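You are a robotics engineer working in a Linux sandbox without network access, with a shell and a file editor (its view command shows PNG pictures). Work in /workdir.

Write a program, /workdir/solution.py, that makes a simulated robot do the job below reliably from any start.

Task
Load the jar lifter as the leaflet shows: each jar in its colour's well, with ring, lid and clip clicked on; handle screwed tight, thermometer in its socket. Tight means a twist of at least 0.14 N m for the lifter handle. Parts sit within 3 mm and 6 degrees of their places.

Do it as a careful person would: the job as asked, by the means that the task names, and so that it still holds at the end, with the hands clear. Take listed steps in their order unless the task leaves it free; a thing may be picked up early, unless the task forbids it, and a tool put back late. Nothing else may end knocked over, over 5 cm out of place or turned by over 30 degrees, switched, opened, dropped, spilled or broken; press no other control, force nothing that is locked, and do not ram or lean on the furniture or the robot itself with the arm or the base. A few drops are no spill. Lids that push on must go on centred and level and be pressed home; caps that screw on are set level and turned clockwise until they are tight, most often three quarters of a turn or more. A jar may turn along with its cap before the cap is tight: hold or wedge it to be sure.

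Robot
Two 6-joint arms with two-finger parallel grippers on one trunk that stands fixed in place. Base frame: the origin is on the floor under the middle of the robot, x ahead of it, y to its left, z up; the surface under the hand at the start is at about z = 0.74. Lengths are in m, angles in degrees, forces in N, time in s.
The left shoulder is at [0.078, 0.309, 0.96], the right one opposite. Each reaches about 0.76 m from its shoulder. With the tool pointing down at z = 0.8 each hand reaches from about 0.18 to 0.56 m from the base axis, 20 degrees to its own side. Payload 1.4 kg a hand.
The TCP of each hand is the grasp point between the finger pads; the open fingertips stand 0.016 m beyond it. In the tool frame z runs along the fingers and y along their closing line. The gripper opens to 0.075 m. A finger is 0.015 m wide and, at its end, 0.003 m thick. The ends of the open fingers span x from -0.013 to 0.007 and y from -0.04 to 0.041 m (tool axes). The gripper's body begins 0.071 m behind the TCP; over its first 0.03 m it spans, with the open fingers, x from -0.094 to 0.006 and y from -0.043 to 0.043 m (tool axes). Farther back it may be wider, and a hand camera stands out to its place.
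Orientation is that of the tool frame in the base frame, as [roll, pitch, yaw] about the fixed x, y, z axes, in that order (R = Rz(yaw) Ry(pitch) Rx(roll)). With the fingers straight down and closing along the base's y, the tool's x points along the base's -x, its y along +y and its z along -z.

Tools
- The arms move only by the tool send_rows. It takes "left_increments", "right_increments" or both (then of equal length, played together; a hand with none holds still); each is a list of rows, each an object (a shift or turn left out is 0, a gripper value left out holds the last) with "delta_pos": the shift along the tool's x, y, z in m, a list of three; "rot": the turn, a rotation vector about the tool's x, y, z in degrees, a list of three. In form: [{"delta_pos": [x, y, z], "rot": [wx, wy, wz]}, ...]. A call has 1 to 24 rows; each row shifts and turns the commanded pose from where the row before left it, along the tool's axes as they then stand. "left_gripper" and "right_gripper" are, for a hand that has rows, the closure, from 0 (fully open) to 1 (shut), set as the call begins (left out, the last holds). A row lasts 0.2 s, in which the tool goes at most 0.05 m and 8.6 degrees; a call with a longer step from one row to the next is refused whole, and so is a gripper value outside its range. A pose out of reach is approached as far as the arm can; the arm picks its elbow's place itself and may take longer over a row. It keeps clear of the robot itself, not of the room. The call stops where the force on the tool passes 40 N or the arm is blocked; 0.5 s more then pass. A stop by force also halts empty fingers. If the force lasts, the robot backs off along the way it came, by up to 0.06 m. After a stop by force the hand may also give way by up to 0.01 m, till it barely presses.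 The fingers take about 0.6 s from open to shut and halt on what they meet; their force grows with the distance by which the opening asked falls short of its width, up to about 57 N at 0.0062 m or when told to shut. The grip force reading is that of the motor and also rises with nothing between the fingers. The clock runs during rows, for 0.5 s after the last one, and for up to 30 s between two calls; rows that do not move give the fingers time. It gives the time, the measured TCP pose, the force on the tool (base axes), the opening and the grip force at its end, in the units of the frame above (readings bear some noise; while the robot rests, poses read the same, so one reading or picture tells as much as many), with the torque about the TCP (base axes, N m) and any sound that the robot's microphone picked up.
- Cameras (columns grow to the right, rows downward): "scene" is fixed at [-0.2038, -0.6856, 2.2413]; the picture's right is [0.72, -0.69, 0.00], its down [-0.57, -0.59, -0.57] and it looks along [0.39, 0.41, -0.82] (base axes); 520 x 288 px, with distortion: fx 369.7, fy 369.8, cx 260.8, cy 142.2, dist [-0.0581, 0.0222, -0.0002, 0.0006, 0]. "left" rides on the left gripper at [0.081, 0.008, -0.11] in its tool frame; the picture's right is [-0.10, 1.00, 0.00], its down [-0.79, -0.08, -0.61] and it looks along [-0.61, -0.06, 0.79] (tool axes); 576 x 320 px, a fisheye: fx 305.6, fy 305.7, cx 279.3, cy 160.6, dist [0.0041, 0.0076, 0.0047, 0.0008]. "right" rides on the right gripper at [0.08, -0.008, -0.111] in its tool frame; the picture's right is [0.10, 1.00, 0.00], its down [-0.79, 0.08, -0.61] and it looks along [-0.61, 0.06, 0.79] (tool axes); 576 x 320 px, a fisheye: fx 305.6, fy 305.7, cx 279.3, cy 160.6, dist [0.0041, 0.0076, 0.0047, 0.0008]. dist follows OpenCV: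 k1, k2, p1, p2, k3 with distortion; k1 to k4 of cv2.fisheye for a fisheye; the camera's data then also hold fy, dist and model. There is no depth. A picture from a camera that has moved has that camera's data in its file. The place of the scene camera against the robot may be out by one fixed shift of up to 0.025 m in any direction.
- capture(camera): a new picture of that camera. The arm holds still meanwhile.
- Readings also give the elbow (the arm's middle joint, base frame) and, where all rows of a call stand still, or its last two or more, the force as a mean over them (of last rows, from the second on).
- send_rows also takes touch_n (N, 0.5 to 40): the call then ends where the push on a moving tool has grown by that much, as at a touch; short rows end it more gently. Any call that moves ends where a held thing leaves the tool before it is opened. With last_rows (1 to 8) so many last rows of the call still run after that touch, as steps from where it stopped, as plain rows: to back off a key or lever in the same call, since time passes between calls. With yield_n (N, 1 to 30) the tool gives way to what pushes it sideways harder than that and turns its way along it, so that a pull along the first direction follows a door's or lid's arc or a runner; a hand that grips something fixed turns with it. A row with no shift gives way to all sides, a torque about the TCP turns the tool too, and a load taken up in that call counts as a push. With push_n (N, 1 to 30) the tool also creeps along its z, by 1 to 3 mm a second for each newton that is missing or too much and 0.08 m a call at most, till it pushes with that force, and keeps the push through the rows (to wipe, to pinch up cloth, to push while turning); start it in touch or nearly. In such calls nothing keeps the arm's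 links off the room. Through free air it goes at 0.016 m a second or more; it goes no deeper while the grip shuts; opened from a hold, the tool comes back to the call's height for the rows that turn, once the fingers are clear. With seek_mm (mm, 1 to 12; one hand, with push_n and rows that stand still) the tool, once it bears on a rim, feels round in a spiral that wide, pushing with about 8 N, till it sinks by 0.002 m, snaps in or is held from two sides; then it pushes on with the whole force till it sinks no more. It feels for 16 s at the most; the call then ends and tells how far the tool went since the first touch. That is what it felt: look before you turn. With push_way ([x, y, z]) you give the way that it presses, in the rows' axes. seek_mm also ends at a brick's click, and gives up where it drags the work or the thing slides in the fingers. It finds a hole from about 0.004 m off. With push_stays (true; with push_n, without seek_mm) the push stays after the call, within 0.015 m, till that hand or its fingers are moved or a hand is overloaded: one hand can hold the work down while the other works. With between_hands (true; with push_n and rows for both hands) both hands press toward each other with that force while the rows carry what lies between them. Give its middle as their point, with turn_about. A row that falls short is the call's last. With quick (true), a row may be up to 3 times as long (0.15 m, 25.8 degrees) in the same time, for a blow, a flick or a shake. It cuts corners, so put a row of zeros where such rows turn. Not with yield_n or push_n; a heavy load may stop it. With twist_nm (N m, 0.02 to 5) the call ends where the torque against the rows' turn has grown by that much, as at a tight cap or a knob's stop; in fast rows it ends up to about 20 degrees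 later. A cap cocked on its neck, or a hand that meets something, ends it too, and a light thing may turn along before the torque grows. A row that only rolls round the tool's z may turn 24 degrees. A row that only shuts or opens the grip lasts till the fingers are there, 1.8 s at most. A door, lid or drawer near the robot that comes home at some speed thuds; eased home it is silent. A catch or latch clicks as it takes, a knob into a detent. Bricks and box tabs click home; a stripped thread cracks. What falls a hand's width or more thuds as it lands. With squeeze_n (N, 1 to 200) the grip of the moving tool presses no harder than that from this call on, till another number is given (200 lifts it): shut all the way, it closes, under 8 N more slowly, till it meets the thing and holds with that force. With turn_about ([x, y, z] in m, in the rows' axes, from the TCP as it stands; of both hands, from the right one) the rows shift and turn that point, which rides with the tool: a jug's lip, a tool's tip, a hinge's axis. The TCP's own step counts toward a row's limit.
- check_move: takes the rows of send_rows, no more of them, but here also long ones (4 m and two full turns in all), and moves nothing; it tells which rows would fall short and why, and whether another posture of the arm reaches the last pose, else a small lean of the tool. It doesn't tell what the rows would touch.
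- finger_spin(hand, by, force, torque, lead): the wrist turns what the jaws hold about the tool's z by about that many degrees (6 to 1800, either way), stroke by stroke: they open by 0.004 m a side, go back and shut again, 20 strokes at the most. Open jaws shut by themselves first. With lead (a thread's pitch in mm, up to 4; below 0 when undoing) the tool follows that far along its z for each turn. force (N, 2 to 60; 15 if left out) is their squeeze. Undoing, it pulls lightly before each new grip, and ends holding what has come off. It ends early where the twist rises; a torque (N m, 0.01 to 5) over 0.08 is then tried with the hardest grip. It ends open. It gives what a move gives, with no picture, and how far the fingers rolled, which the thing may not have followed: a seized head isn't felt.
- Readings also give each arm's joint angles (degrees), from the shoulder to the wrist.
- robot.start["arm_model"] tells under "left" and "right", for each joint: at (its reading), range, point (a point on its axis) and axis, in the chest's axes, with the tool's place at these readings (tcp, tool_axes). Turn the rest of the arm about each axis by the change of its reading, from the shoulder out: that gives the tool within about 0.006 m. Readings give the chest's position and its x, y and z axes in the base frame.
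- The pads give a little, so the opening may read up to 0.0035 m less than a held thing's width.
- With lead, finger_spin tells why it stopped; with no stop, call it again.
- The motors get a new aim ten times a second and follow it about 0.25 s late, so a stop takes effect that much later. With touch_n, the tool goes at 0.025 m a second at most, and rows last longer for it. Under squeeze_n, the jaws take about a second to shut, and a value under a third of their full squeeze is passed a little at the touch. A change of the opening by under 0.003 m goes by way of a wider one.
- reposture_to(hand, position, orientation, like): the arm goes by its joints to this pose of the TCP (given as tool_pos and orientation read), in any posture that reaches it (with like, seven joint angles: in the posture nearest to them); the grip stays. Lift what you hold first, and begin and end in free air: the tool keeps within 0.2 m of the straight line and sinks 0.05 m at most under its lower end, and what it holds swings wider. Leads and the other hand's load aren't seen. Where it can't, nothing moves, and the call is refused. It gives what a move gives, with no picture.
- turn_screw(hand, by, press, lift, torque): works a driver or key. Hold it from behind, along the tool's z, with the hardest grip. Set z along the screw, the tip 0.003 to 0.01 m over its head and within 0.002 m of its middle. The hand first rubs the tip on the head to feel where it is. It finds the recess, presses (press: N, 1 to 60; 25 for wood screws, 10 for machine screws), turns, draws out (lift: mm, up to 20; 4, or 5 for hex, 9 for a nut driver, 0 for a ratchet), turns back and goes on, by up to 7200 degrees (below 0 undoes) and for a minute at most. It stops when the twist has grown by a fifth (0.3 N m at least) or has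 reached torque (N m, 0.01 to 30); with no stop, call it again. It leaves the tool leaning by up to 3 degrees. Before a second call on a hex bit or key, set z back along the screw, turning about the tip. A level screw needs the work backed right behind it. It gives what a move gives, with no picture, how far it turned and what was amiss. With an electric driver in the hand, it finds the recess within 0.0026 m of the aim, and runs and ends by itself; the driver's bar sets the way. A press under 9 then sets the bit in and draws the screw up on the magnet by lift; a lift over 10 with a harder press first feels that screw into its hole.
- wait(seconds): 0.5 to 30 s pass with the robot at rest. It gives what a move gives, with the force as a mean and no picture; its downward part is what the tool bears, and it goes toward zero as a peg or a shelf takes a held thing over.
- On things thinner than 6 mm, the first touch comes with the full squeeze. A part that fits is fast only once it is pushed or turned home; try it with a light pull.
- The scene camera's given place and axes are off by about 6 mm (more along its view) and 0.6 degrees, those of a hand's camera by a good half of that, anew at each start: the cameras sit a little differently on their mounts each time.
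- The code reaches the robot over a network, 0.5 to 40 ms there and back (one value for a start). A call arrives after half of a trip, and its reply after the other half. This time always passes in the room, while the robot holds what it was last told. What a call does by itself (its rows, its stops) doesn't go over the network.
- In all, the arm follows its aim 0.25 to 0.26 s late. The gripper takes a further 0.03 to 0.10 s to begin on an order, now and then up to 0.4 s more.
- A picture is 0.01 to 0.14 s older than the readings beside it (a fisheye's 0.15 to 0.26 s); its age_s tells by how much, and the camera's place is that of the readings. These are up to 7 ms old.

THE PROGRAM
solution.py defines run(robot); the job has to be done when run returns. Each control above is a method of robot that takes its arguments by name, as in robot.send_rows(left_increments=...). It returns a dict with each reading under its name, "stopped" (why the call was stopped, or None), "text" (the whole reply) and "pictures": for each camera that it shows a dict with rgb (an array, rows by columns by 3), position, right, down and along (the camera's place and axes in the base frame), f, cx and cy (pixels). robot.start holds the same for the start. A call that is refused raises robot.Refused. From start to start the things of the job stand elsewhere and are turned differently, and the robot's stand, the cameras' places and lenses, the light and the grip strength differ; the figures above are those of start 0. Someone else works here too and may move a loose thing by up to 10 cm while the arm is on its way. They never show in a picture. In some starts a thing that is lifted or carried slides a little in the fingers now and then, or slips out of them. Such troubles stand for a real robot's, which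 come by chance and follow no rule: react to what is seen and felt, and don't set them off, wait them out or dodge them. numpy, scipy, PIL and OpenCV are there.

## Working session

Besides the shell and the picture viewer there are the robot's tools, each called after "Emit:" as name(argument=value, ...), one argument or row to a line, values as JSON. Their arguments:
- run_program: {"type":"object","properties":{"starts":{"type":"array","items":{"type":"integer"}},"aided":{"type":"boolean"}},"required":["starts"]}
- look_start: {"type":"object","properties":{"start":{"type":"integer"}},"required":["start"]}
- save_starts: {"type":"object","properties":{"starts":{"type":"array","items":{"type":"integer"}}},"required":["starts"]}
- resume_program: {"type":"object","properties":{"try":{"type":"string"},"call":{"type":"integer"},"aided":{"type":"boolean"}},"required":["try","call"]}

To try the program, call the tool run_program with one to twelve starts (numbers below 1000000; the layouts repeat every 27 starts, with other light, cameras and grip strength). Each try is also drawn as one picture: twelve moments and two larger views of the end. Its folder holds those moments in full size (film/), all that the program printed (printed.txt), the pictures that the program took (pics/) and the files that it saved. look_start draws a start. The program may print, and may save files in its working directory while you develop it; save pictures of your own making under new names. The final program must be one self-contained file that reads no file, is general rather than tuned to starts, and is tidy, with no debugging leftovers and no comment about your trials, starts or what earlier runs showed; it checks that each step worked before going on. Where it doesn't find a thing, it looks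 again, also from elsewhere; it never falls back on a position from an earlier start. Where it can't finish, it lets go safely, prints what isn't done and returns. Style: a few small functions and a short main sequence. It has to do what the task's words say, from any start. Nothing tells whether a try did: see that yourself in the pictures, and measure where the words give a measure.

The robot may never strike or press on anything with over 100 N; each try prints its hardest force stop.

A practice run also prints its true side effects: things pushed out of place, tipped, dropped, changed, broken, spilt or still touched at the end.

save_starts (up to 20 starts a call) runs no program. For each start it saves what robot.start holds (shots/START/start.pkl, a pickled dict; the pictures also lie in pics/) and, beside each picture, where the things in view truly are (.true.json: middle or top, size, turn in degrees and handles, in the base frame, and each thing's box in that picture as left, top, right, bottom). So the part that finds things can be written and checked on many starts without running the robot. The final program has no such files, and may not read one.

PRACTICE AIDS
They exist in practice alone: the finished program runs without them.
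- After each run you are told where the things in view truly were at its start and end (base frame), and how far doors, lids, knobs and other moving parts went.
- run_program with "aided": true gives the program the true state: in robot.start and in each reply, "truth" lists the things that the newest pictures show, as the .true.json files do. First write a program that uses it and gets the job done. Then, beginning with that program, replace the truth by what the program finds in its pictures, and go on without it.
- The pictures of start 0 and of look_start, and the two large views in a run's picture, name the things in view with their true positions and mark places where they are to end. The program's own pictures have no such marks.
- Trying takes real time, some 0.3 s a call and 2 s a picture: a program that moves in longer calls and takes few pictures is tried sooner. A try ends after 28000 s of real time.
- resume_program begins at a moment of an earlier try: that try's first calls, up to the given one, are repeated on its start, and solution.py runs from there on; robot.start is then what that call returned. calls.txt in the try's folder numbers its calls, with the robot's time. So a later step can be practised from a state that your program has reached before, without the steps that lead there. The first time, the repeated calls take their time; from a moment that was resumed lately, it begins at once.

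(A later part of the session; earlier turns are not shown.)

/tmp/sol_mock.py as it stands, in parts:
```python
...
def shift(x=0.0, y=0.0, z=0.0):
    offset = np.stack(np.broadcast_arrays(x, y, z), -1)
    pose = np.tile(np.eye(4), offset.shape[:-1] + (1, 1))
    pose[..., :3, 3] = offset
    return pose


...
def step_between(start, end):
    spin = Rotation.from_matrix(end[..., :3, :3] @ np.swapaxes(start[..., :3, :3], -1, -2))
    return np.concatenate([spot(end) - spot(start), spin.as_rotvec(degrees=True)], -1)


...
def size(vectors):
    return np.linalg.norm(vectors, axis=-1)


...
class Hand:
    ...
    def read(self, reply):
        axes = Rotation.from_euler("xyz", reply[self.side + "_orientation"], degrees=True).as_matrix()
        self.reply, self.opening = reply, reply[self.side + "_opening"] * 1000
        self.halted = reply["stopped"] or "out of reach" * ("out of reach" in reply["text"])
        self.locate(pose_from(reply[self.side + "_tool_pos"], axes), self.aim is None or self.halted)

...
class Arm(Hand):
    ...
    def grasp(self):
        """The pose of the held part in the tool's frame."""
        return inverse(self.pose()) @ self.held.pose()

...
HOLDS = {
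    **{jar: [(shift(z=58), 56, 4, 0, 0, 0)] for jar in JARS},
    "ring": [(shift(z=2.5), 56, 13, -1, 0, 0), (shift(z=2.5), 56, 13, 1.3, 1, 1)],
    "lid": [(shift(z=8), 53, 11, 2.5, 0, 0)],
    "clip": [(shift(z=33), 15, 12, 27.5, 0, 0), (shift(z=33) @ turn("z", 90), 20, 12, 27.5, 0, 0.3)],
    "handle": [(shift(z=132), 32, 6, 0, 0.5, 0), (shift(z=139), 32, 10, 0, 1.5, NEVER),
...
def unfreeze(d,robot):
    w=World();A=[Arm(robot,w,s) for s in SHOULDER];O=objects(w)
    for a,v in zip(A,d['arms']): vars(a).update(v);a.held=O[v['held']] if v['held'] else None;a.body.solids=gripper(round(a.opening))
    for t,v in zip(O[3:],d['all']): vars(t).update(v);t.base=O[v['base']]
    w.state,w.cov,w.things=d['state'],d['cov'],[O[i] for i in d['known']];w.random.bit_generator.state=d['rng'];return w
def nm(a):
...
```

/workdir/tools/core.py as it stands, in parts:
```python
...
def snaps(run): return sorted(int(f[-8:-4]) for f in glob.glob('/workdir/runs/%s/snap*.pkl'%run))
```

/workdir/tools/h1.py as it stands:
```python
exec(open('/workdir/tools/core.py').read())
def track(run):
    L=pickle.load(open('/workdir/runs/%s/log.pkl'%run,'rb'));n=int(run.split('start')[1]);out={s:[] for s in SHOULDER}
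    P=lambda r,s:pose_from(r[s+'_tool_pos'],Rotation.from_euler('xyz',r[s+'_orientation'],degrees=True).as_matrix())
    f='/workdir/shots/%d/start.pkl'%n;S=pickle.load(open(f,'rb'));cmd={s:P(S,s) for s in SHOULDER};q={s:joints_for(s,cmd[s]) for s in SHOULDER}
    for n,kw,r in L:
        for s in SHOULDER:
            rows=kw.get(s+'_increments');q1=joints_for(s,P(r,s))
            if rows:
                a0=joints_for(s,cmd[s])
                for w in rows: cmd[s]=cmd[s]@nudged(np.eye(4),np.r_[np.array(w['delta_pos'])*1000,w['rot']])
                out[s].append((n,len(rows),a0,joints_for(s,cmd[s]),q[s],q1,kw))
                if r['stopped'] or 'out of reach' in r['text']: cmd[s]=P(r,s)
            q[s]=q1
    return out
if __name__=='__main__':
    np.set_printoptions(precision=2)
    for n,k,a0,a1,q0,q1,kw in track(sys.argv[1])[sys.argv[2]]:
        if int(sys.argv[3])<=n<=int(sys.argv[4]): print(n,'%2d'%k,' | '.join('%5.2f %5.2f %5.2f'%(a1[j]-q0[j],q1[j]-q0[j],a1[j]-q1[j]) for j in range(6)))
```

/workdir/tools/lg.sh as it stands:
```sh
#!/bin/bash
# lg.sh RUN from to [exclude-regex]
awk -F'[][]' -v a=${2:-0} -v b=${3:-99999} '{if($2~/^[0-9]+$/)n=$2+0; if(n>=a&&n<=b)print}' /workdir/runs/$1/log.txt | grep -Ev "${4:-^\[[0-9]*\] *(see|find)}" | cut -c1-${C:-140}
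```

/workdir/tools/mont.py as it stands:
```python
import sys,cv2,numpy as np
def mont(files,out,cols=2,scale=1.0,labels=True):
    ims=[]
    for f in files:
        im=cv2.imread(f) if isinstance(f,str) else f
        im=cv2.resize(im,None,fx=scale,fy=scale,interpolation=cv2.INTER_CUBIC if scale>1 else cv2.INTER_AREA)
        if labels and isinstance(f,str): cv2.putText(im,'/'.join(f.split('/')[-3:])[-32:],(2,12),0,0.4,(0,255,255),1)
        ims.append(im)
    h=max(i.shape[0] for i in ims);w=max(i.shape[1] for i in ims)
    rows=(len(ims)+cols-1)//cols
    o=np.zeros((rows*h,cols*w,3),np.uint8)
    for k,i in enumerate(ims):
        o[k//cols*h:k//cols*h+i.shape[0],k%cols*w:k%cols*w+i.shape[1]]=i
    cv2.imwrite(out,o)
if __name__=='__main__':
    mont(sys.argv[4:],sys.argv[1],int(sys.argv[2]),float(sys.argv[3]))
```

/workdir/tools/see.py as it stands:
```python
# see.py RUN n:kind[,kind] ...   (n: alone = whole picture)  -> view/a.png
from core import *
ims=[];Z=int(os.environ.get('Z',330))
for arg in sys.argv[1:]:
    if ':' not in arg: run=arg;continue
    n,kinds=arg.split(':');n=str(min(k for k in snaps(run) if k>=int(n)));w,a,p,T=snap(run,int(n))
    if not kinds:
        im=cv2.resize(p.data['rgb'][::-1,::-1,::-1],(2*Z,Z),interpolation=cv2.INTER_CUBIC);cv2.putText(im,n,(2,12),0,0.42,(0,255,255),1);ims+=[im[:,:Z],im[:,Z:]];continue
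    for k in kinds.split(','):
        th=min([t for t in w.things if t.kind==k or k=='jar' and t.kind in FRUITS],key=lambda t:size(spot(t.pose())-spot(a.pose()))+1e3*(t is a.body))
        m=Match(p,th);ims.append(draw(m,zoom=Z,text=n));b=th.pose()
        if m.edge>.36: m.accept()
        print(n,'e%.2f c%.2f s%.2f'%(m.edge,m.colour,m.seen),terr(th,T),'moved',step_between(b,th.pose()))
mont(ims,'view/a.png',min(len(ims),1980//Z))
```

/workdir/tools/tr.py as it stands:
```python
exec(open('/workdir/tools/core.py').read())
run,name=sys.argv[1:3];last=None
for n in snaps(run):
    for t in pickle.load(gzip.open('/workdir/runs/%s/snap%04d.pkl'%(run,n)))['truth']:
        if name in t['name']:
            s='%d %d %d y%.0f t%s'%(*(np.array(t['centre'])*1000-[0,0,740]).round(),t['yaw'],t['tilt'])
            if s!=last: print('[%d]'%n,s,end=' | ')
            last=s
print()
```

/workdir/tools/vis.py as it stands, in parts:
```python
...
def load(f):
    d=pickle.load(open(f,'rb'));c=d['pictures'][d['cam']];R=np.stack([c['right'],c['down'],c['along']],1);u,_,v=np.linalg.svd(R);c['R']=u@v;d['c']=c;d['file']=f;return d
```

```bash
cd /workdir && cat > tools/sm.py <<'EOF'
# sm.py RUN... : one line per seat: calls, picks, aims, setbacks
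import sys,re,glob
for run in [r for a in sys.argv[1:] for r in sorted(glob.glob('/workdir/runs/%s*'%a) if '_' not in a else ['/workdir/runs/'+a],key=lambda s:int(s.split('start')[1]))]:
    out=[];cur=None
    for l in open(run+'/log.txt'):
        m=re.match(r'\[(\d+)\] (.*)',l)
        if not m: continue
        n,t=int(m[1]),m[2]
        if t.startswith('> fill'): cur=dict(k=t.split('[')[1][:3],n=n,a=0,p=0,s=0,x='');out.append(cur)
        if not cur: continue
        cur['e']=n;cur['a']+=t.startswith('AIM');cur['p']+=t.startswith('> pick');cur['s']+=t.startswith('STROKE')
        if t.startswith('SETBACK'): cur['x']+='!%d'%n if cur['x'].count('!')<3 else '!'
    print(run.split('/')[-1],' '.join('%s:%d%s%s%s%s'%(c['k'],c['e']-c['n'],'p%d'%c['p'] if c['p']!=1 else '','a%d'%c['a'] if c['a']!=1 else '','s%d'%c['s'] if c['s'] else '',c['x']) for c in out),'=',n)
EOF
python3 tools/sm.py 023; grep -n "fill \[therm" runs/023_start11/log.txt; python3 tools/tr.py 023_start11 'thermometer' | cut -c1-2500
```

```text
023_start1 han:509p2s29!500 goo:44 apr:48 plu:50 rin:209p2!784!886!894!!!!!!!! = 944
023_start7 han:660p2a2s33!168!512 goo:65!748!756 plu:39 apr:30 rin:37 rin:31 rin:37 lid:38 lid:43 lid:51 cli:44 cli:43 cli:48 the:147p2a3 = 1381
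023_start11 han:600p2a4s31!548 goo:121p2a3 plu:136p2a2!836 apr:95a4 rin:44 rin:33 rin:33 lid:51a2 lid:49 lid:58 cli:56 cli:71p2 cli:86p2 the:718p3a2!1517!1620!1722! = 2221
023_start23 han:333a0!100!137!173!!!!!! = 403
817:[1503] > fill [thermometer/lift]
[6] 510 -226 12 y-136 t82 | [797] 484 -287 12 y-87 t82 | [1528] 496 -340 12 y109 t82 | [1562] 496 -339 12 y110 t82 | [1575] 495 -336 54 y108 t82 | [1579] 378 -93 128 y-44 t3 | [1582] 380 -88 113 y-45 t2 | [1589] 381 -89 113 y-45 t2 | [1593] 381 -90 112 y-45 t2 | [1600] 387 -86 110 y-49 t3 | [1606] 382 -87 109 y-43 t2 | [1612] 384 -90 102 y-45 t1 | [1618] 385 -89 75 y-45 t0 | [1681] 374 -97 112 y-45 t2 | [1684] 374 -95 120 y-45 t2 | [1687] 373 -96 101 y-45 t3 | [1690] 373 -97 100 y-45 t3 | [1694] 373 -98 99 y-45 t3 | [1701] 375 -96 98 y-45 t2 | [1707] 376 -95 100 y-46 t2 | [1714] 370 -99 92 y-45 t3 | [1720] 364 -112 18 y-70 t76 | 
```

```bash
cd /workdir && C=165 tools/lg.sh 023_start11 1503 1530 'find|see . (lifter|fingers|clip|plum|goose|lid|ring|block|apri|board)'; echo; C=165 tools/lg.sh 023_start11 1606 1725 'find [^t]|see . (fingers|clip|plum|goose|lid|ring|block|apri|board)'
```

```text
[1503] < release T
[1503] SEATED [clip/apri] [-1.0 0.5 -0.7 -0.0 1.0 -0.0]
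[1503] < fill T
[1503] > fill [thermometer/lift]
[1503] > pick thermometer <R w38 lean-77 c0.1> 0
[1506]  see R thermometer T m0.68 c0.52 s1.00 z2.1 [0.4 0.2 -0.5 0.0 0.1] err[5.2 0.8 -1.1] at[484 -287 12] t82/82.5 y-87
[1508]  see R thermometer T m0.68 c0.66 s1.00 z1.8 [0.7 0.5 -1.0 0.0 0.0] err[5.9 1.3 -2.1] at[484 -287 12] t82/82.5 y-87
[1511]  see R thermometer T m0.66 c0.59 s0.98 z1.5 [0.2 -0.0 -0.1 -0.0 -0.1] err[6.2 0.4 -1.6] at[484 -287 12] t82/82.4 y-87
[1513]  see R thermometer T m0.69 c0.59 s0.98 z1.6 [0.1 0.0 -0.1 -0.0 -0.0] err[6.3 0.4 -1.7] at[484 -287 12] t82/82.4 y-87
[1515]  see R thermometer T m0.66 c0.55 s0.98 z0.7 [0.1 0.0 -0.1 -0.0 -0.0] err[6.4 0.4 -1.8] at[484 -287 12] t82/82.4 y-87
[1517] SETBACK pick the thermometer slipped out
[1517] > recover 
[1518]  !! stopped in row 2 (right hand): the held thing left the tool; the commanded pose is now the []
[1525] > survey 

[1606]  see R lifter T m0.78 c0.76 s0.27 z0.6 [-0.0 -0.0 0.0 0.0 -0.0] err[2.5 -0.3 0.0] at[462 -97 21] t0/0.0 y-96
[1606]  see R thermometer T m0.82 c0.91 s0.68 z0.6 [0.0 0.0 -0.1 0.0 0.0] err[2.2 -3.2 -1.9] at[382 -87 109] t2/2.0 y-43
[1607]  see L lifter T m0.73 c0.62 s0.59 z1.0 [0.0 -0.0 -0.0 -0.0 -0.0] err[2.6 -0.3 0.0] at[462 -97 21] t0/0.0 y-96
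[1607]  see L thermometer T m0.53 c0.31 s0.93 z1.4 [0.2 0.1 0.3 0.0 -0.1] err[2.3 -3.2 -1.5] at[382 -87 109] t2/2.1 y-43
[1610] AIM [0.0 0.0] [1.3 -0.0 32.6 1.2 -0.6 -0.9] calls 11
[1612]  see L lifter T m0.72 c0.61 s0.58 z0.3 [0.0 -0.0 -0.0 -0.0 -0.0] err[2.6 -0.3 0.0] at[462 -97 21] t0/0.0 y-96
[1612]  see L thermometer T m0.45 c0.17 s0.90 z2.0 [-0.2 0.7 1.0 0.1 0.0] err[2.0 0.1 -1.6] at[384 -90 102] t1/1.2 y-45
[1612] > press_home R [thermometer/lift] 
[1614] < press_home T
[1614] HOME T [-0.3 0.6 -3.2 0.0 0.1 -0.3] Fz [2.8 8.0] 
[1614] > release R [387 -91 12] ..
[1618]  see R lifter T m0.80 c0.72 s0.33 z1.6 [-0.0 0.1 0.0 0.0 -0.0] err[2.6 -0.2 0.0] at[462 -97 21] t0/0.0 y-96
[1618]  see R thermometer T m0.79 c1.00 s1.00 z2.2 [-0.2 0.1 -5.5 0.4 0.1] err[1.8 -2.0 -5.5] at[385 -89 75] t0/0.4 y-45
[1620]  see R lifter T m0.75 c0.65 s0.36 z1.1 [-0.0 -0.1 0.0 -0.0 0.0] err[2.6 -0.3 0.0] at[462 -97 21] t0/0.0 y-96
[1620]  see R thermometer T m0.63 c0.99 s1.00 z2.1 [0.2 0.3 -0.4 0.0 -0.1] err[1.9 -1.8 -5.9] at[385 -89 75] t0/0.5 y-45
[1620] < release T
[1620] SETBACK insert the thermometer doesn't sit right
[1620] > recover 
[1630] > survey 
[1656] find thermometer T 0.23 err[-0.2 -1.2 -1.3] at[385 -89 75] t0/1.7 y-45
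[1656] > pick thermometer <R w38 lean14 c0.1> 2
[1660]  see R thermometer T m0.66 c0.34 s0.82 z2.3 [0.6 -0.0 0.8 -0.2 -0.3] err[0.0 -0.9 -0.5] at[385 -89 75] t0/1.3 y-45
[1662]  see R thermometer T m0.66 c0.33 s0.82 z3.1 [0.5 -0.6 0.5 -0.1 -0.2] err[0.2 -1.4 0.0] at[385 -89 75] t0/1.0 y-45
[1662]  see R lifter T m0.76 c0.66 s0.53 z0.6 [0.2 0.2 -0.0 0.0 -0.0] err[2.3 -0.7 0.0] at[462 -97 21] t0/0.0 y-96
[1668]  see R thermometer T m0.64 c0.32 s0.83 z1.7 [-0.0 0.0 0.4 -0.0 -0.1] err[0.2 -1.4 0.5] at[385 -89 75] t0/1.0 y-45
[1673]  see R thermometer T m0.55 c0.37 s0.83 z1.3 [0.0 0.1 0.2 0.0 -0.1] err[0.2 -1.4 0.6] at[385 -89 75] t0/0.9 y-45
[1678]  see R thermometer T m0.60 c0.31 s0.83 z1.2 [0.2 -0.0 0.1 -0.0 -0.1] err[0.2 -1.4 0.8] at[385 -89 75] t0/0.9 y-45
[1681]  see R thermometer T m0.60 c0.30 s0.79 z0.6 [2.5 1.5 0.6 0.7 -1.1] err[2.4 -2.2 1.3] at[374 -97 112] t2/1.2 y-45
[1681]  see R lifter T m0.75 c0.63 s0.57 z1.5 [0.1 0.0 0.0 -0.0 -0.0] err[2.7 -0.4 0.0] at[462 -97 21] t0/0.0 y-96
[1681] > insert R [thermometer/lift]
[1684]  see R thermometer T m0.58 c0.32 s0.78 z0.2 [0.2 0.1 0.0 0.1 -0.1] err[0.4 -0.9 1.0] at[374 -95 120] t2/1.8 y-45
[1684]  see R lifter T m0.73 c0.65 s0.56 z2.0 [-0.1 0.2 -0.0 0.0 -0.0] err[2.6 -0.2 0.0] at[462 -97 21] t0/0.0 y-96
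[1685] > observe L [386.9 -90.9 41.9] (lifter thermometer)
[1690]  see L lifter T m0.72 c0.55 s0.53 z1.1 [-0.0 -0.1 0.0 -0.0 0.0] err[2.6 -0.3 0.0] at[462 -97 21] t0/0.0 y-96
[1690]  see L thermometer T m0.56 c0.30 s0.70 z1.8 [-1.1 -0.6 -1.0 -0.1 0.4] err[3.5 -3.0 1.0] at[373 -97 100] t3/2.6 y-45
[1694]  see L lifter T m0.64 c0.51 s0.72 z1.2 [0.0 0.1 0.0 0.0 -0.0] err[2.7 -0.3 0.0] at[462 -97 21] t0/0.0 y-96
[1694]  see L thermometer T m0.56 c0.38 s0.84 z1.7 [0.1 -0.1 -0.4 -0.0 -0.0] err[3.5 -1.9 1.6] at[373 -98 99] t3/2.6 y-45
[1695]  see R lifter T m0.75 c0.63 s0.56 z3.8 [0.0 -0.1 0.0 -0.0 -0.0] err[2.8 -0.4 0.0] at[462 -97 21] t0/0.0 y-96
[1695]  see R thermometer T m0.66 c0.39 s0.78 z0.6 [0.1 0.1 0.0 0.1 -0.0] err[2.3 -2.0 0.4] at[373 -98 99] t3/2.7 y-45
[1696]  see L lifter T m0.64 c0.54 s0.72 z0.5 [-0.0 0.0 0.0 -0.0 0.0] err[2.7 -0.4 0.0] at[462 -97 21] t0/0.0 y-96
[1696]  see L thermometer T m0.59 c0.42 s0.84 z0.7 [0.1 0.1 0.1 0.0 -0.0] err[2.3 -2.0 0.5] at[373 -98 99] t3/2.6 y-45
[1701]  see R lifter T m0.76 c0.65 s0.57 z1.3 [0.0 0.1 -0.0 0.0 -0.0] err[2.8 -0.4 0.0] at[462 -97 21] t0/0.0 y-96
[1701]  see R thermometer T m0.66 c0.36 s0.78 z0.6 [0.1 -0.0 0.0 0.0 -0.0] err[1.4 -2.2 0.4] at[375 -96 98] t2/1.2 y-45
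[1702]  see L lifter T m0.65 c0.57 s0.71 z0.3 [-0.0 0.0 0.0 -0.0 -0.0] err[2.8 -0.4 0.0] at[462 -97 21] t0/0.0 y-96
[1702]  see L thermometer T m0.59 c0.36 s0.85 z0.4 [-0.0 -0.0 0.1 0.0 -0.0] err[1.4 -2.2 0.5] at[375 -96 98] t2/1.2 y-45
[1707]  see R lifter T m0.74 c0.61 s0.57 z1.0 [0.0 0.0 -0.0 -0.0 -0.0] err[2.8 -0.3 0.0] at[462 -97 21] t0/0.0 y-96
[1707]  see R thermometer T m0.63 c0.36 s0.78 z0.3 [0.1 0.0 0.0 0.0 -0.0] err[1.4 -2.3 0.7] at[376 -95 100] t2/1.1 y-46
[1708]  see L lifter T m0.66 c0.54 s0.70 z0.1 [-0.0 0.0 0.0 -0.0 -0.0] err[2.8 -0.3 0.0] at[462 -97 21] t0/0.0 y-96
[1708]  see L thermometer T m0.58 c0.30 s0.85 z0.5 [0.1 0.1 -0.0 0.0 -0.0] err[1.5 -2.2 0.6] at[376 -95 100] t2/1.1 y-46
[1712] AIM [0.0 0.0] [-9.4 -6.5 26.4 -0.8 0.9 -0.3] calls 12
[1714]  see L lifter T m0.66 c0.58 s0.72 z0.1 [-0.0 0.0 -0.0 0.0 -0.0] err[2.8 -0.3 0.0] at[462 -97 21] t0/0.0 y-96
[1714]  see L thermometer T m0.52 c0.13 s0.84 z0.7 [-0.2 -0.0 -0.2 -0.0 0.0] err[2.7 -1.9 0.6] at[370 -99 92] t3/2.4 y-45
[1714] > press_home R [thermometer/lift] 
[1716] < press_home T
[1716] HOME T [-15.1 -11.2 0.0 -1.4 1.9 0.5] Fz [7.3 11.2] 
[1716] > release R [387 -91 12] ..
[1720]  see R lifter T m0.75 c0.60 s0.54 z1.0 [0.0 0.0 0.0 -0.0 -0.0] err[2.8 -0.3 0.0] at[462 -97 21] t0/0.0 y-96
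[1720]  see R thermometer F m0.40 c0.62 s0.80 z2.9 [0.0 0.0 0.0 0.0 0.0] err[23.0 21.0 56.9] at[364 -112 18] t76/0.0 y-70
[1722]  see R lifter T m0.77 c0.62 s0.56 z1.2 [0.0 0.0 0.0 -0.0 -0.0] err[2.8 -0.3 0.0] at[462 -97 21] t0/0.0 y-96
[1722]  see R thermometer F m0.39 c0.62 s0.83 z2.0 [0.0 0.0 0.0 0.0 0.0] err[23.0 21.0 56.9] at[364 -112 18] t76/0.0 y-70
[1722] < release F
[1722] SETBACK insert the thermometer doesn't sit right
[1722] > recover 
```

```bash
cd /workdir && cat > tools/raw.py <<'EOF'
import pickle,sys
for n,kw,r in pickle.load(open('/workdir/runs/%s/log.pkl'%sys.argv[1],'rb')):
    if int(sys.argv[2])<=n<=int(sys.argv[3]):
        s='left' if 'left_increments' in kw else 'right';j=r[s+'_joint angles'];g=kw.get(s+'_gripper')
        print(n,s[0],len(kw[s+'_increments']),'' if g is None else 'g%.0f'%(75-75*g),[round(1000*x) for x in r[s+'_tool_pos'][:2]]+[round(1000*r[s+'_tool_pos'][2]-740)],'op%.1f'%(1000*r[s+'_opening']),'ff%.0f'%r[s+'_finger_force'],'F',[round(x) for x in r.get(s+'_mean force',r[s+'_force'])],'T',[round(100*x) for x in r[s+'_torque']],j[:2]+j[3:],r.get('heard',''))
EOF
python3 tools/raw.py 023_start11 1514 1519; python3 tools/raw.py 023_start11 1677 1712 | grep ' r '; Z=330 python3 tools/see.py 023_start11 1515: 1618:thermometer 1620:thermometer 1695:
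```

```text
1514 r 3  [425, -286, 24] op50.8 ff0 F [0, 0, 0] T [-3, -2, 3] [1.4, 40.5, 101.0, 34.1, 89.6, 5.1] 
1516 r 7 g0 [425, -286, 24] op36.6 ff52 F [0, 0, 0] T [-3, 1, 1] [1.3, 40.5, 101.0, 34.1, 89.6, 5.3] 
1517 r 12  [423, -285, 66] op0.0 ff39 F [0, 0, -1] T [-1, -5, 3] [1.5, 35.1, 99.0, 41.8, 89.6, 5.6] 
1518 l 3  [214, 492, 264] op25.8 ff0 F [1, 1, 0] T [3, -1, -1] [-52.0, 6.9, 92.5, 83.8, 89.2, 1.4] 
1519 l 7 g37 [214, 492, 264] op36.8 ff0 F [0, 0, 0] T [0, -1, 1] [-52.0, 6.9, 92.4, 83.8, 89.2, 1.3] 
1677 r 3  [374, -94, 132] op51.5 ff0 F [2, 1, 0] T [0, 2, 4] [32.1, 23.6, 100.1, 43.7, 92.4, 20.8] 
1679 r 7 g0 [373, -93, 132] op36.1 ff53 F [2, 1, 0] T [2, 5, 5] [32.2, 23.4, 100.3, 43.5, 92.5, 21.1] 
1680 r 12  [365, -100, 169] op36.1 ff53 F [0, 1, -2] T [-1, 0, -3] [31.9, 20.6, 95.4, 53.2, 92.4, 20.9] 
1683 r 4  [363, -96, 178] op36.1 ff53 F [-2, -1, -1] T [1, -2, 0] [33.0, 21.5, 92.2, 56.5, 93.4, 20.9] 
1685 r 6  [365, -98, 158] op36.1 ff53 F [0, 0, 0] T [0, 4, 1] [32.7, 22.8, 94.9, 53.1, 93.6, 20.9] 
1697 r 3  [364, -97, 159] op36.1 ff54 F [1, 1, 0] T [-4, -1, 5] [32.7, 21.3, 96.8, 51.0, 93.6, 21.7] 
1698 r 3  [364, -97, 158] op36.1 ff53 F [-1, -1, -1] T [-4, 5, 2] [32.8, 21.4, 96.9, 50.9, 93.6, 21.4] 
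1699 r 3  [364, -98, 155] op36.1 ff53 F [-2, -1, -1] T [1, 5, -4] [32.7, 22.0, 96.8, 50.9, 93.5, 21.2] 
1700 r 3  [364, -98, 156] op36.1 ff52 F [1, 0, -1] T [-1, -2, 3] [32.7, 21.9, 96.8, 50.8, 93.6, 21.4] 
1703 r 3  [364, -97, 158] op36.1 ff53 F [1, 0, -1] T [-3, 4, 0] [32.8, 21.5, 96.8, 50.8, 93.6, 21.4] 
1704 r 3  [365, -97, 157] op36.1 ff53 F [-2, -1, -1] T [0, 5, -4] [32.8, 21.6, 96.8, 50.8, 93.6, 21.2] 
1705 r 3  [366, -97, 159] op36.1 ff52 F [-1, -1, -1] T [-3, 4, -1] [32.7, 21.8, 96.3, 51.3, 93.5, 21.2] 
1706 r 3  [365, -97, 157] op36.1 ff53 F [-1, -1, -1] T [-4, 6, 0] [32.8, 22.0, 96.2, 51.4, 93.6, 21.7] 
1709 r 3  [365, -96, 158] op36.1 ff53 F [-1, -1, -1] T [-4, 5, 0] [32.9, 22.0, 96.1, 51.4, 93.6, 21.7] 
1710 r 3  [365, -96, 158] op36.1 ff53 F [-2, -1, -1] T [1, 3, -2] [32.9, 22.0, 96.0, 51.6, 93.6, 21.7] 
1711 r 3  [365, -96, 157] op36.1 ff53 F [-1, -1, -1] T [1, 3, 3] [32.9, 22.4, 95.8, 51.6, 93.6, 21.6] 
1712 r 3  [366, -96, 157] op36.1 ff53 F [0, 0, -1] T [-4, 7, -1] [32.9, 22.3, 95.8, 51.6, 93.7, 21.0] 
1618 e0.81 c1.00 s1.00 err[ 2.0 -1.9 -3.5] at[385 -89  75] t0/0.2 y-45 moved [-0.1 -0.1 -3.5  0.1  0.2 -0.0]
1620 e0.78 c0.96 s1.00 err[ 2.0 -1.7 -6.7] at[385 -89  75] t0/0.6 y-45 moved [ 0.4  0.6 -1.2  0.2 -0.1 -0.0]
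```

View /workdir/view/a.png

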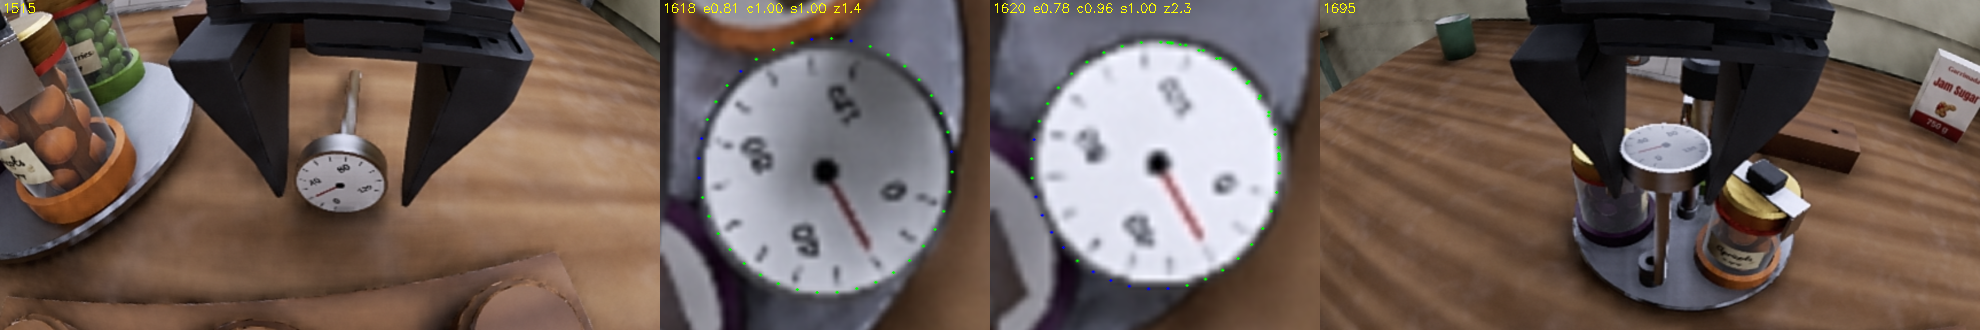

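```bash
cd /workdir && C=165 tools/lg.sh 023_start1 715 890 'find [^r]|see . (fingers|clip|plum|goose|lid|block|apri|board|lifter|therm)' | grep -v -E "ring[12] T" | head -50; python3 tools/raw.py 023_start1 776 786;  Z=330 python3 tools/see.py 023_start1 775:ring 778: 790: 
```

```text
[726] AIM [0.0 0.0] [1.3 -1.1 20.9 1.2 1.3 7.0] calls 12
[727] > press_home L [plum jar/lift] 
[729] < press_home T
[729] HOME T [0.3 0.2 0.7 -0.1 0.3 0.2] Fz [2.4 2.1] 
[729] > release L [462 89 12] ..
[735] < release T
[735] SEATED [plum jar/lift] [0.8 -0.5 1.2 0.1 -0.2 -0.0]
[735] < fill T
[735] > fill [ring/goos]
[735] > pick ring1 <L w56 lean25 c0.6> 2
[764]  see L ring0 T m0.85 c0.76 s0.51 z1.4 [0.7 0.7 -0.0 -0.0 -0.0] err[-11.5 -2.2 -0.0] at[426 -342 22] t0/0.0 y-89
[764] > insert L [ring/goos]
[779] AIM [0.0 0.0] [0.7 -0.9 15.1 -0.4 -0.3 3.5] calls 4
[784]  !! stopped in row 4 (left hand): the held thing left the tool; the commanded pose is now the []
[784] SETBACK insert the left arm was stopped: stopped in row 4 (left hand): the held thing left the tool; the commanded pose is now the measured one
[784] > recover 
[794] > survey 
[821] find ring1 F 0.61 
[821] find ring0 T 0.78 err[-11.7 -1.9 -0.0] at[426 -342 22] t0/0.0 y-89
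[846] find ring1 F 0.20 
[870] find ring1 F 0.21 
[870] > pick ring0 <R w56 lean0 c0.0> 0
[874]  see R ring0 T m0.89 c0.84 s1.00 z0.9 [0.3 0.2 0.0 0.0 -0.0] err[-11.2 -1.8 -0.0] at[426 -342 22] t0/0.0 y-89
[876]  see R ring0 T m0.92 c1.00 s0.92 z0.9 [-0.0 -0.1 0.0 0.0 -0.0] err[-11.3 -2.0 0.0] at[426 -342 22] t0/0.0 y-89
[880]  see R ring0 T m0.91 c0.96 s0.90 z0.6 [0.0 -0.0 0.0 0.0 -0.0] err[-11.4 -1.9 0.0] at[426 -342 22] t0/0.0 y-89
[883]  see R ring0 T m0.93 c0.99 s0.91 z0.8 [-0.0 0.0 0.0 -0.0 0.0] err[-11.4 -1.9 0.0] at[426 -342 22] t0/0.0 y-89
[886]  see R ring0 T m0.84 c0.88 s0.91 z0.5 [0.2 0.4 0.7 0.0 0.0] err[-10.5 -2.0 1.2] at[424 -342 65] t0/0.3 y-90
[886] > put_down R 
[886] SETBACK put_down there is no place to put the ring
[886] > recover 
777 l 3  [561, 43, 125] op54.0 ff17 F [1, -1, 0] T [0, 0, 4] [28.7, 58.4, 44.9, 52.0, 102.3, 27.8] 
778 l 3  [561, 43, 127] op54.0 ff16 F [2, -1, -1] T [-1, 0, 0] [28.7, 58.1, 45.1, 51.7, 102.3, 28.2] 
780 l 8  [560, 43, 121] op54.0 ff16 F [0, 0, 0] T [2, -2, 0] [28.8, 59.1, 44.5, 52.3, 102.3, 28.2] 
781 l 7  [559, 44, 131] op54.0 ff18 F [-3, 2, -1] T [-1, -3, -1] [28.6, 59.0, 42.3, 54.9, 102.0, 28.0] 
783 l 3  [564, 42, 132] op54.0 ff16 F [-1, 0, 0] T [-2, 0, 0] [28.7, 59.2, 42.1, 53.4, 102.0, 26.0] 
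784 l 4  [559, 44, 124] op42.6 ff0 F [3, -2, 0] T [2, -2, -3] [28.7, 59.3, 43.4, 53.6, 102.0, 27.7] 
785 r 3  [213, -500, 264] op0.0 ff43 F [-1, 1, -1] T [1, 2, -2] [-52.5, 4.5, 94.3, 80.3, 90.9, 3.7] 
786 r 7 g11 [213, -500, 264] op11.0 ff0 F [0, 0, 0] T [-2, 0, 2] [-52.6, 4.5, 94.3, 80.2, 91.0, 3.7] 
776 e0.87 c0.78 s0.34 err[-7.7 -4.1 -0.4] at[568  48 101] t1/0.7 y-32 moved [-0.1 -0.0  0.1 -0.0  0.0  0.0]
```

```bash
cd /workdir && C=150 tools/lg.sh 023_start11 668 1025 'find |see . (fingers|clip|lid|ring|block|board|lifter|therm)' | grep -v -E "see . (goose|apri)|< " | awk -F'[][]' '!/see/ || ($2>826 && $2<840)'
```

```text
[669] STROKE T [6, 19, 17, 8, 14, 20, 22, 12] [-1.9 -2.8 0.0] [0.2 -0.1 26.1] err[0.8 -0.0 0.1] at[463 -5 99] t0/0.1 y155 [463 -5 21] t0/0.1 y-91
[670] > fill [gooseberry jar/lift]
[670] > pick gooseberry jar <L w56 lean25 c0.5> 0
[693] > put_down L 
[701] > release L [303 -7 0] ..
[708] > pick gooseberry jar <R w56 lean20 c0.9> 2
[725] > insert R [gooseberry jar/lift]
[748] AIM [0.0 0.0] [-2.7 -1.2 17.6 0.1 0.3 -1.0] calls 12
[765] AIM [-0.4 0.4] [-4.1 -1.9 22.2 -0.1 0.6 -1.8] calls 12
[782] AIM [0.1 -0.8] [-1.3 -1.5 17.0 -0.2 0.0 -0.5] calls 12
[783] > press_home R [gooseberry jar/lift] 
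[785] HOME T [-0.9 -0.5 1.4 -0.2 0.2 0.2] Fz [1.1 4.3] 
[785] > release R [526 -5 12] ..
[791] SEATED [gooseberry jar/lift] [0.1 0.1 1.7 0.9 -0.7 0.0]
[791] > fill [plum jar/lift]
[791] > pick plum jar <L w56 lean-10 c0.1> 2
[809] > insert L [plum jar/lift]
[827] AIM [0.0 0.0] [1.6 -0.6 19.2 0.2 0.4 2.4] calls 7
[828] > press_home L [plum jar/lift] 
[830] HOME T [-4.8 3.3 -11.0 1.2 0.9 0.2] Fz [-1.7 1.1] 
[830] > release L [434 49 12] ..
[834]  see L plum jar T m0.52 c0.54 s0.98 z4.2 [-0.8 3.5 -4.3 6.3 -5.6] err[1.1 -4.0 7.7] at[428 52 41] t0/8.3 y-5
[836]  see L plum jar T m0.59 c0.52 s0.81 z1.2 [0.1 0.2 -0.2 0.0 0.1] err[1.2 -3.8 7.5] at[428 52 41] t0/8.3 y-5
[836] SETBACK insert the plum jar doesn't sit right
[836] > recover 
[845] > survey 
[873] > pick plum jar <R w56 lean10 c0.2> 2
[899] > insert R [plum jar/lift]
[918] AIM [0.0 0.0] [1.0 1.4 20.0 -0.3 -0.2 6.5] calls 11
[919] > press_home R [plum jar/lift] 
[921] HOME T [1.6 1.5 2.3 0.3 -0.3 0.1] Fz [-0.1 3.6] 
[921] > release R [438 -41 12] ..
[927] SEATED [plum jar/lift] [0.5 0.8 1.1 0.4 -0.2 0.0]
[927] > fill [apricot jar/lift]
[927] > pick apricot jar <L w56 lean45 c1.0> 2
[945] > insert L [apricot jar/lift]
[965] AIM [0.0 0.0] [0.5 -1.0 20.1 0.2 0.1 0.4] calls 10
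[980] AIM [-0.4 0.4] [0.5 -0.4 19.9 -0.9 -0.0 2.6] calls 10
[996] AIM [0.1 -0.8] [0.4 -1.8 18.7 -1.3 -0.6 4.6] calls 11
[1013] AIM [0.6 0.8] [0.9 -1.2 21.0 -0.8 -1.1 4.1] calls 12
[1014] > press_home L [apricot jar/lift] 
[1016] HOME T [0.4 0.1 0.6 0.3 -1.0 -0.1] Fz [-1.7 1.7] 
[1016] > release L [429 -148 12] ..
[1022] SEATED [apricot jar/lift] [0.1 -0.3 1.0 -0.2 0.1 -0.0]
[1022] > fill [ring/goos]
[1022] > pick ring2 <R w56 lean15 c0.2> 2
```

View /workdir/view/a.png

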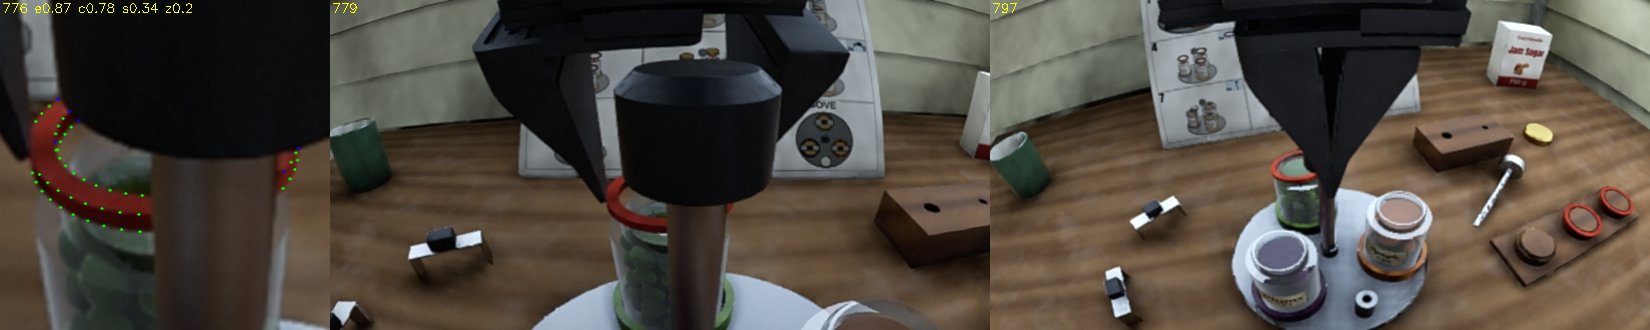

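```bash
cd /workdir && python3 tools/raw.py 023_start11 826 832; python3 tools/h1.py 023_start11 right 733 783 | cut -c1-125; python3 tools/tr.py 023_start11 'jar lifter' | cut -c1-600;  python3 tools/tr.py 023_start1 'jar lifter' | cut -c1-600
```

```text
827 l 3  [435, 52, 97] op55.2 ff53 F [2, -1, -2] T [-3, 1, -4] [23.9, 46.2, 75.4, 61.7, 78.7, 98.0] 
828 l 8  [433, 52, 89] op55.2 ff53 F [0, 0, -2] T [-3, 1, 0] [24.0, 47.1, 75.7, 61.3, 78.8, 98.1] 
829 l 13  [432, 53, 74] op55.2 ff53 F [-1, 0, -2] T [0, 0, -2] [23.9, 47.9, 77.8, 57.8, 78.7, 95.8] 
830 l 5  [429, 54, 67] op55.2 ff52 F [0, 0, 1] T [-2, -8, 0] [24.0, 48.6, 78.1, 57.7, 79.4, 95.8] 
831 l 3  [429, 54, 67] op55.2 ff53 F [-1, 1, -2] T [1, 3, -3] [24.1, 48.7, 78.0, 57.8, 79.3, 95.8] 
832 l 7 g66 [430, 53, 68] op66.2 ff0 F [1, 0, -1] T [4, -3, -5] [24.2, 48.6, 78.1, 57.4, 79.3, 95.8] 
733  2 -0.69 -0.09 -0.59 |  0.48 -0.16  0.64 | -3.95  0.40 -4.35 |  1.27 -0.24  1.51 |  1.12 -0.00  1.12 |  0.22 -0.01  0.23
735  5 -0.36  0.07 -0.43 |  2.90  0.67  2.23 | -5.42 -1.03 -4.39 |  1.72  0.25  1.46 |  0.87 -0.01  0.88 | -0.88 -0.36 -0.53
736  4 -0.42  0.01 -0.43 |  2.80 -0.16  2.96 | -5.20  0.33 -5.53 |  1.65 -0.37  2.03 |  0.86  0.00  0.85 | -0.66 -0.01 -0.65
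737  4 -0.42  0.01 -0.44 |  3.07  0.48  2.59 | -4.75 -0.86 -3.88 |  1.88  0.59  1.29 |  0.86 -0.01  0.87 | -0.67 -0.01 -0.66
738  5 -0.43 -0.02 -0.41 |  3.11 -0.16  3.27 | -4.98  0.31 -5.28 |  1.52 -0.24  1.77 |  0.86  0.01  0.85 | -0.32  0.02 -0.34
740  3 -0.40  0.05 -0.46 |  3.63  0.55  3.08 | -5.03 -1.02 -4.01 |  1.82  0.66  1.16 |  0.87 -0.02  0.89 | -0.39 -0.05 -0.35
741  4 -0.44  0.04 -0.48 |  3.53  0.56  2.97 | -4.85 -0.62 -4.23 |  1.36 -0.24  1.60 |  0.88 -0.07  0.95 |  0.10  0.06  0.04
742  3 -0.46  0.03 -0.49 |  1.21 -0.20  1.41 | -3.81  0.83 -4.64 |  1.51 -0.83  2.33 |  0.92  0.00  0.92 |  0.23 -0.03  0.26
743  6 -0.48 -0.04 -0.44 |  0.71  0.08  0.62 | -3.00  0.74 -3.74 |  2.00 -0.82  2.82 |  0.92  0.04  0.88 |  0.64  0.13  0.51
745  6 -0.43 -0.10 -0.33 | -0.69 -0.11 -0.58 | -1.93  0.62 -2.55 |  2.34 -0.52  2.86 |  0.91  0.04  0.87 | -0.40 -0.19 -0.21
746  4 -0.38  0.08 -0.46 | -1.76 -0.28 -1.48 | -1.92  0.20 -2.11 |  2.71 -0.04  2.76 |  0.88 -0.11  0.99 | -1.29 -0.65 -0.65
747  3 -0.43 -0.04 -0.39 | -2.43 -1.66 -0.77 | -1.75  1.43 -3.18 |  2.74 -0.17  2.91 |  0.94  0.02  0.92 | -0.17  0.04 -0.21
748  4 -0.40  0.06 -0.46 | -0.06  0.05 -0.11 | -3.96 -0.29 -3.67 |  2.84  0.43  2.41 |  0.93 -0.05  0.98 | -0.87 -0.44 -0.43
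749  9 -0.44  0.01 -0.44 |  1.60  0.10  1.51 | -3.00  0.17 -3.17 |  2.58 -0.27  2.85 |  0.96 -0.10  1.06 | -0.16 -0.00 -0.15
750  6 -0.74 -0.25 -0.49 |  0.68  0.22  0.46 | -4.70 -1.30 -3.40 |  4.35  2.38  1.97 |  1.26  0.29  0.97 |  0.15  0.06  0.09
752  8 -0.25  0.14 -0.39 |  1.90  0.61  1.29 | -6.07 -1.90 -4.17 |  1.87  0.69  1.18 |  0.76 -0.06  0.82 | -0.67 -0.23 -0.44
753  5 -0.35  0.07 -0.42 |  2.50  1.46  1.04 | -5.65 -2.24 -3.41 |  1.50  0.49  1.01 |  0.81 -0.09  0.90 |  0.90  0.32  0.58
754  4 -0.39  0.01 -0.40 |  1.44  0.16  1.28 | -4.17 -0.08 -4.09 |  1.21 -0.06  1.27 |  0.86  0.01  0.85 |  1.20  0.66  0.54
755  3 -0.40 -0.01 -0.39 |  1.38 -0.03  1.42 | -3.98  0.09 -4.07 |  1.24 -0.06  1.30 |  0.85  0.00  0.85 |  0.75  0.01  0.74
757  4 -0.40 -0.03 -0.37 |  1.26 -0.10  1.36 | -3.45  0.58 -4.03 |  1.03 -0.39  1.42 |  0.89  0.01  0.87 | -0.62 -0.26 -0.36
758  3 -0.38  0.07 -0.45 |  0.60 -0.08  0.67 | -3.86  0.74 -4.60 |  1.36 -0.78  2.14 |  0.86 -0.07  0.94 | -0.99 -0.55 -0.44
759  6 -0.42 -0.04 -0.38 | -0.70 -0.37 -0.33 | -3.00  1.43 -4.43 |  1.83 -1.15  2.98 |  0.91  0.05  0.86 |  0.40  0.13  0.27
760  7 -0.40  0.03 -0.43 | -1.41 -1.14 -0.27 | -2.22  1.76 -3.98 |  2.52 -1.02  3.54 |  0.88 -0.10  0.98 | -0.04 -0.03 -0.00
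762  5 -0.39 -0.03 -0.36 | -1.21 -0.59 -0.62 | -2.58  0.77 -3.35 |  2.81 -0.39  3.20 |  0.93  0.02  0.91 | -0.87 -0.25 -0.61
763  3 -0.38  0.06 -0.44 | -1.00 -0.02 -0.98 | -3.00 -0.00 -3.00 |  3.00  0.00  3.00 |  0.92 -0.18  1.10 | -1.22 -0.53 -0.69
764  3 -0.42  0.06 -0.47 | -1.28 -0.43 -0.85 | -3.00  0.11 -3.11 |  3.00  1.40  1.60 |  1.03 -0.04  1.07 | -0.90 -0.72 -0.18
765  8 -0.45 -0.03 -0.42 |  1.77  0.70  1.07 | -5.77 -2.24 -3.53 |  2.16  1.07  1.09 |  1.05  0.06  1.00 |  1.07  0.79  0.27
766  9 -0.43  0.01 -0.44 |  2.35  0.23  2.12 | -3.00  0.69 -3.69 |  1.52 -0.12  1.64 |  1.02 -0.14  1.16 | -0.04 -0.10  0.07
767  5 -0.74 -0.10 -0.63 |  0.98 -0.10  1.08 | -4.60 -0.81 -3.79 |  3.16  1.41  1.75 |  1.02 -0.00  1.02 |  0.27  0.01  0.26
769  8 -0.36 -0.00 -0.36 |  2.91  1.87  1.04 | -6.64 -3.16 -3.48 |  1.33  0.20  1.13 |  1.08  0.10  0.98 |  0.77  0.28  0.49
770  4 -0.36 -0.03 -0.34 |  1.44 -0.04  1.48 | -4.20  0.83 -5.04 |  1.25 -0.69  1.93 |  1.00  0.07  0.93 |  0.67  0.22  0.45
771  5 -0.35  0.08 -0.42 | -0.40 -0.20 -0.20 | -3.71 -0.00 -3.71 |  1.66  0.10  1.56 |  0.96 -0.12  1.08 |  0.13 -0.07  0.21
772  3 -0.39 -0.08 -0.32 |  0.55  0.17  0.38 | -4.00 -0.33 -3.67 |  1.60  0.28  1.32 |  1.03  0.11  0.92 |  0.88  0.65  0.24
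774  3 -0.33  0.06 -0.39 |  0.25  0.21  0.04 | -3.64 -0.63 -3.01 |  1.21  0.31  0.90 |  1.03  0.02  1.01 | -0.55 -0.25 -0.30
775  4 -0.37 -0.00 -0.37 |  1.14 -0.18  1.31 | -3.75  1.56 -5.32 |  1.11 -1.48  2.59 |  0.99  0.13  0.86 |  0.48  0.10  0.38
776  9 -0.37  0.01 -0.38 | -1.24 -0.11 -1.13 | -2.31  0.07 -2.38 |  2.00  0.05  1.95 |  0.91 -0.02  0.93 |  0.97  0.57  0.40
777  3 -0.38 -0.02 -0.35 | -1.45 -0.85 -0.60 | -2.81  1.55 -4.36 |  1.97 -1.00  2.97 |  0.92 -0.01  0.93 |  0.08 -0.08  0.16
779  6 -0.36  0.06 -0.42 | -1.59 -1.06 -0.53 | -2.39  1.31 -3.70 |  2.28 -0.15  2.42 |  0.98  0.01  0.97 |  0.12  0.04  0.08
780  4 -0.40 -0.05 -0.35 |  1.25  0.84  0.41 | -4.35 -2.58 -1.76 |  2.48  1.94  0.54 |  0.95 -0.06  1.01 |  0.75  0.14  0.61
781  7 -0.37  0.03 -0.40 |  1.69 -0.19  1.88 | -4.02  1.86 -5.88 |  1.32 -1.88  3.19 |  0.99  0.00  0.99 | -0.45 -0.31 -0.14
782  7 -0.39  0.03 -0.41 | -0.41 -0.41  0.00 | -3.64  0.56 -4.20 |  2.44 -0.25  2.70 |  0.99 -0.07  1.06 |  0.64  0.07  0.57
783 10 -0.40  0.01 -0.42 |  2.32  0.88  1.43 | -3.00  0.44 -3.44 |  2.59 -1.22  3.81 |  1.03  0.12  0.91 |  0.24  0.08  0.16
[6] 463 -8 21 y-90 t0 | [204] 463 -8 22 y-90 t1 | [209] 463 -5 21 y-91 t0 | [791] 452 -12 25 y-88 t4 | [797] 462 -97 21 y-96 t0 | 
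[5] 556 -7 21 y-89 t0 | [13] 504 37 21 y-81 t0 | [161] 504 37 22 y-81 t1 | [166] 506 41 21 y-83 t0 | [171] 506 42 21 y-83 t0 | [512] 506 42 21 y-84 t0 | [572] 505 42 21 y-84 t0 | [585] 506 42 21 y-84 t0 | 
```

```bash
cd /workdir && cat > tools/slide.py <<'EOF'
# true position of the held part's centre in the (calibrated) tool frame per picture; prints jumps
exec(open('/workdir/tools/core.py').read())
for run in sys.argv[1:]:
    last=None;print(run,end=' ')
    for n in snaps(run):
        d=pickle.load(gzip.open('/workdir/runs/%s/snap%04d.pkl'%(run,n)))
        if not any(a['held'] for a in d['arms']): last=None;continue
        w=unfreeze(d,Dummy);a=next(a for a in w.arms if a.held);g=a.grasp()@shift(z=HOLDS[a.held.kind][0][0][2,3])
        if last is None: print('\n ',n,nm(a.held),end=' ');first=g
        elif size(step_between(last,g))>1.5: print('[%d]'%n,step_between(last,g).round(1),end=' ')
        last=g
    print()
EOF
python3 tools/slide.py 023_start11 023_start1 | tr -s ' ' | cut -c1-250
```

```text
023_start11 
 95 handle 
 129 handle [133] [-1.1 0.3 0.5 -0.1 -1.1 -0.4] 
 693 gooseberry jar 
 725 gooseberry jar [731] [-0.5 -0.2 -1.0 0.2 -1.3 0.0] 
 809 plum jar 
 899 plum jar [903] [ 0.3 -0.1 -1.5 0.2 -0.7 0.1] 
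 945 apricot jar 
 1042 ring2 [1047] [-0.9 -0.2 -0.8 1.8 -0.2 -0.8] 
 1080 ring1 
 1111 ring0 
 1147 lid0 
 1206 lid1 
 1260 lid2 [1267] [ 0.1 0.2 -1.4 -0.2 0.6 -0.1] 
 1318 clip0 [1324] [-3.1 -0.0 2.0 1.0 0.1 -0.5] [1326] [-1.0 -0.0 0.9 0.2 1.0 0.4] 
 1361 clip1 [1368] [-1.0 0.0 1.3 0.1 0.4 0.5] 
 1390 clip1 [1393] [-0.0 -0.0 -0.3 -0.1 1.7 -0.6] 
 1443 clip2 [1449] [-0.3 0.1 0.4 -0.1 -1.0 1.3] 
 1475 clip2 [1479] [-1.0 -0.0 -0.1 -0.0 1.7 0.1] 
 1575 thermometer [1579] [-2.2 0.0 3.5 0.1 1.6 0.1] [1582] [-1.7 0.1 -0.4 -0.1 -0.5 -0.0] 
 1681 thermometer [1684] [-0.4 -0.1 -0.6 -0.4 -1.2 0.3] 
023_start1 
 109 handle [116] [-1.1 1.5 1.2 -4.0 -1.0 -0.2] 
 137 handle [142] [-0.7 0.3 -1.4 0.1 -1.2 -0.7] [145] [ 1.1 -0.2 -1.1 0.2 0.3 0.0] 
 605 gooseberry jar [612] [-0.5 0.4 0.5 -0.5 -2.4 0.1] 
 661 apricot jar [671] [ 0.6 0.0 1.0 -0.1 1.0 0.0] 
 707 plum jar 
 764 ring1 [771] [-3.6 -0.1 -2.9 0.4 -0.6 -0.2] 
 886 ring0 
```

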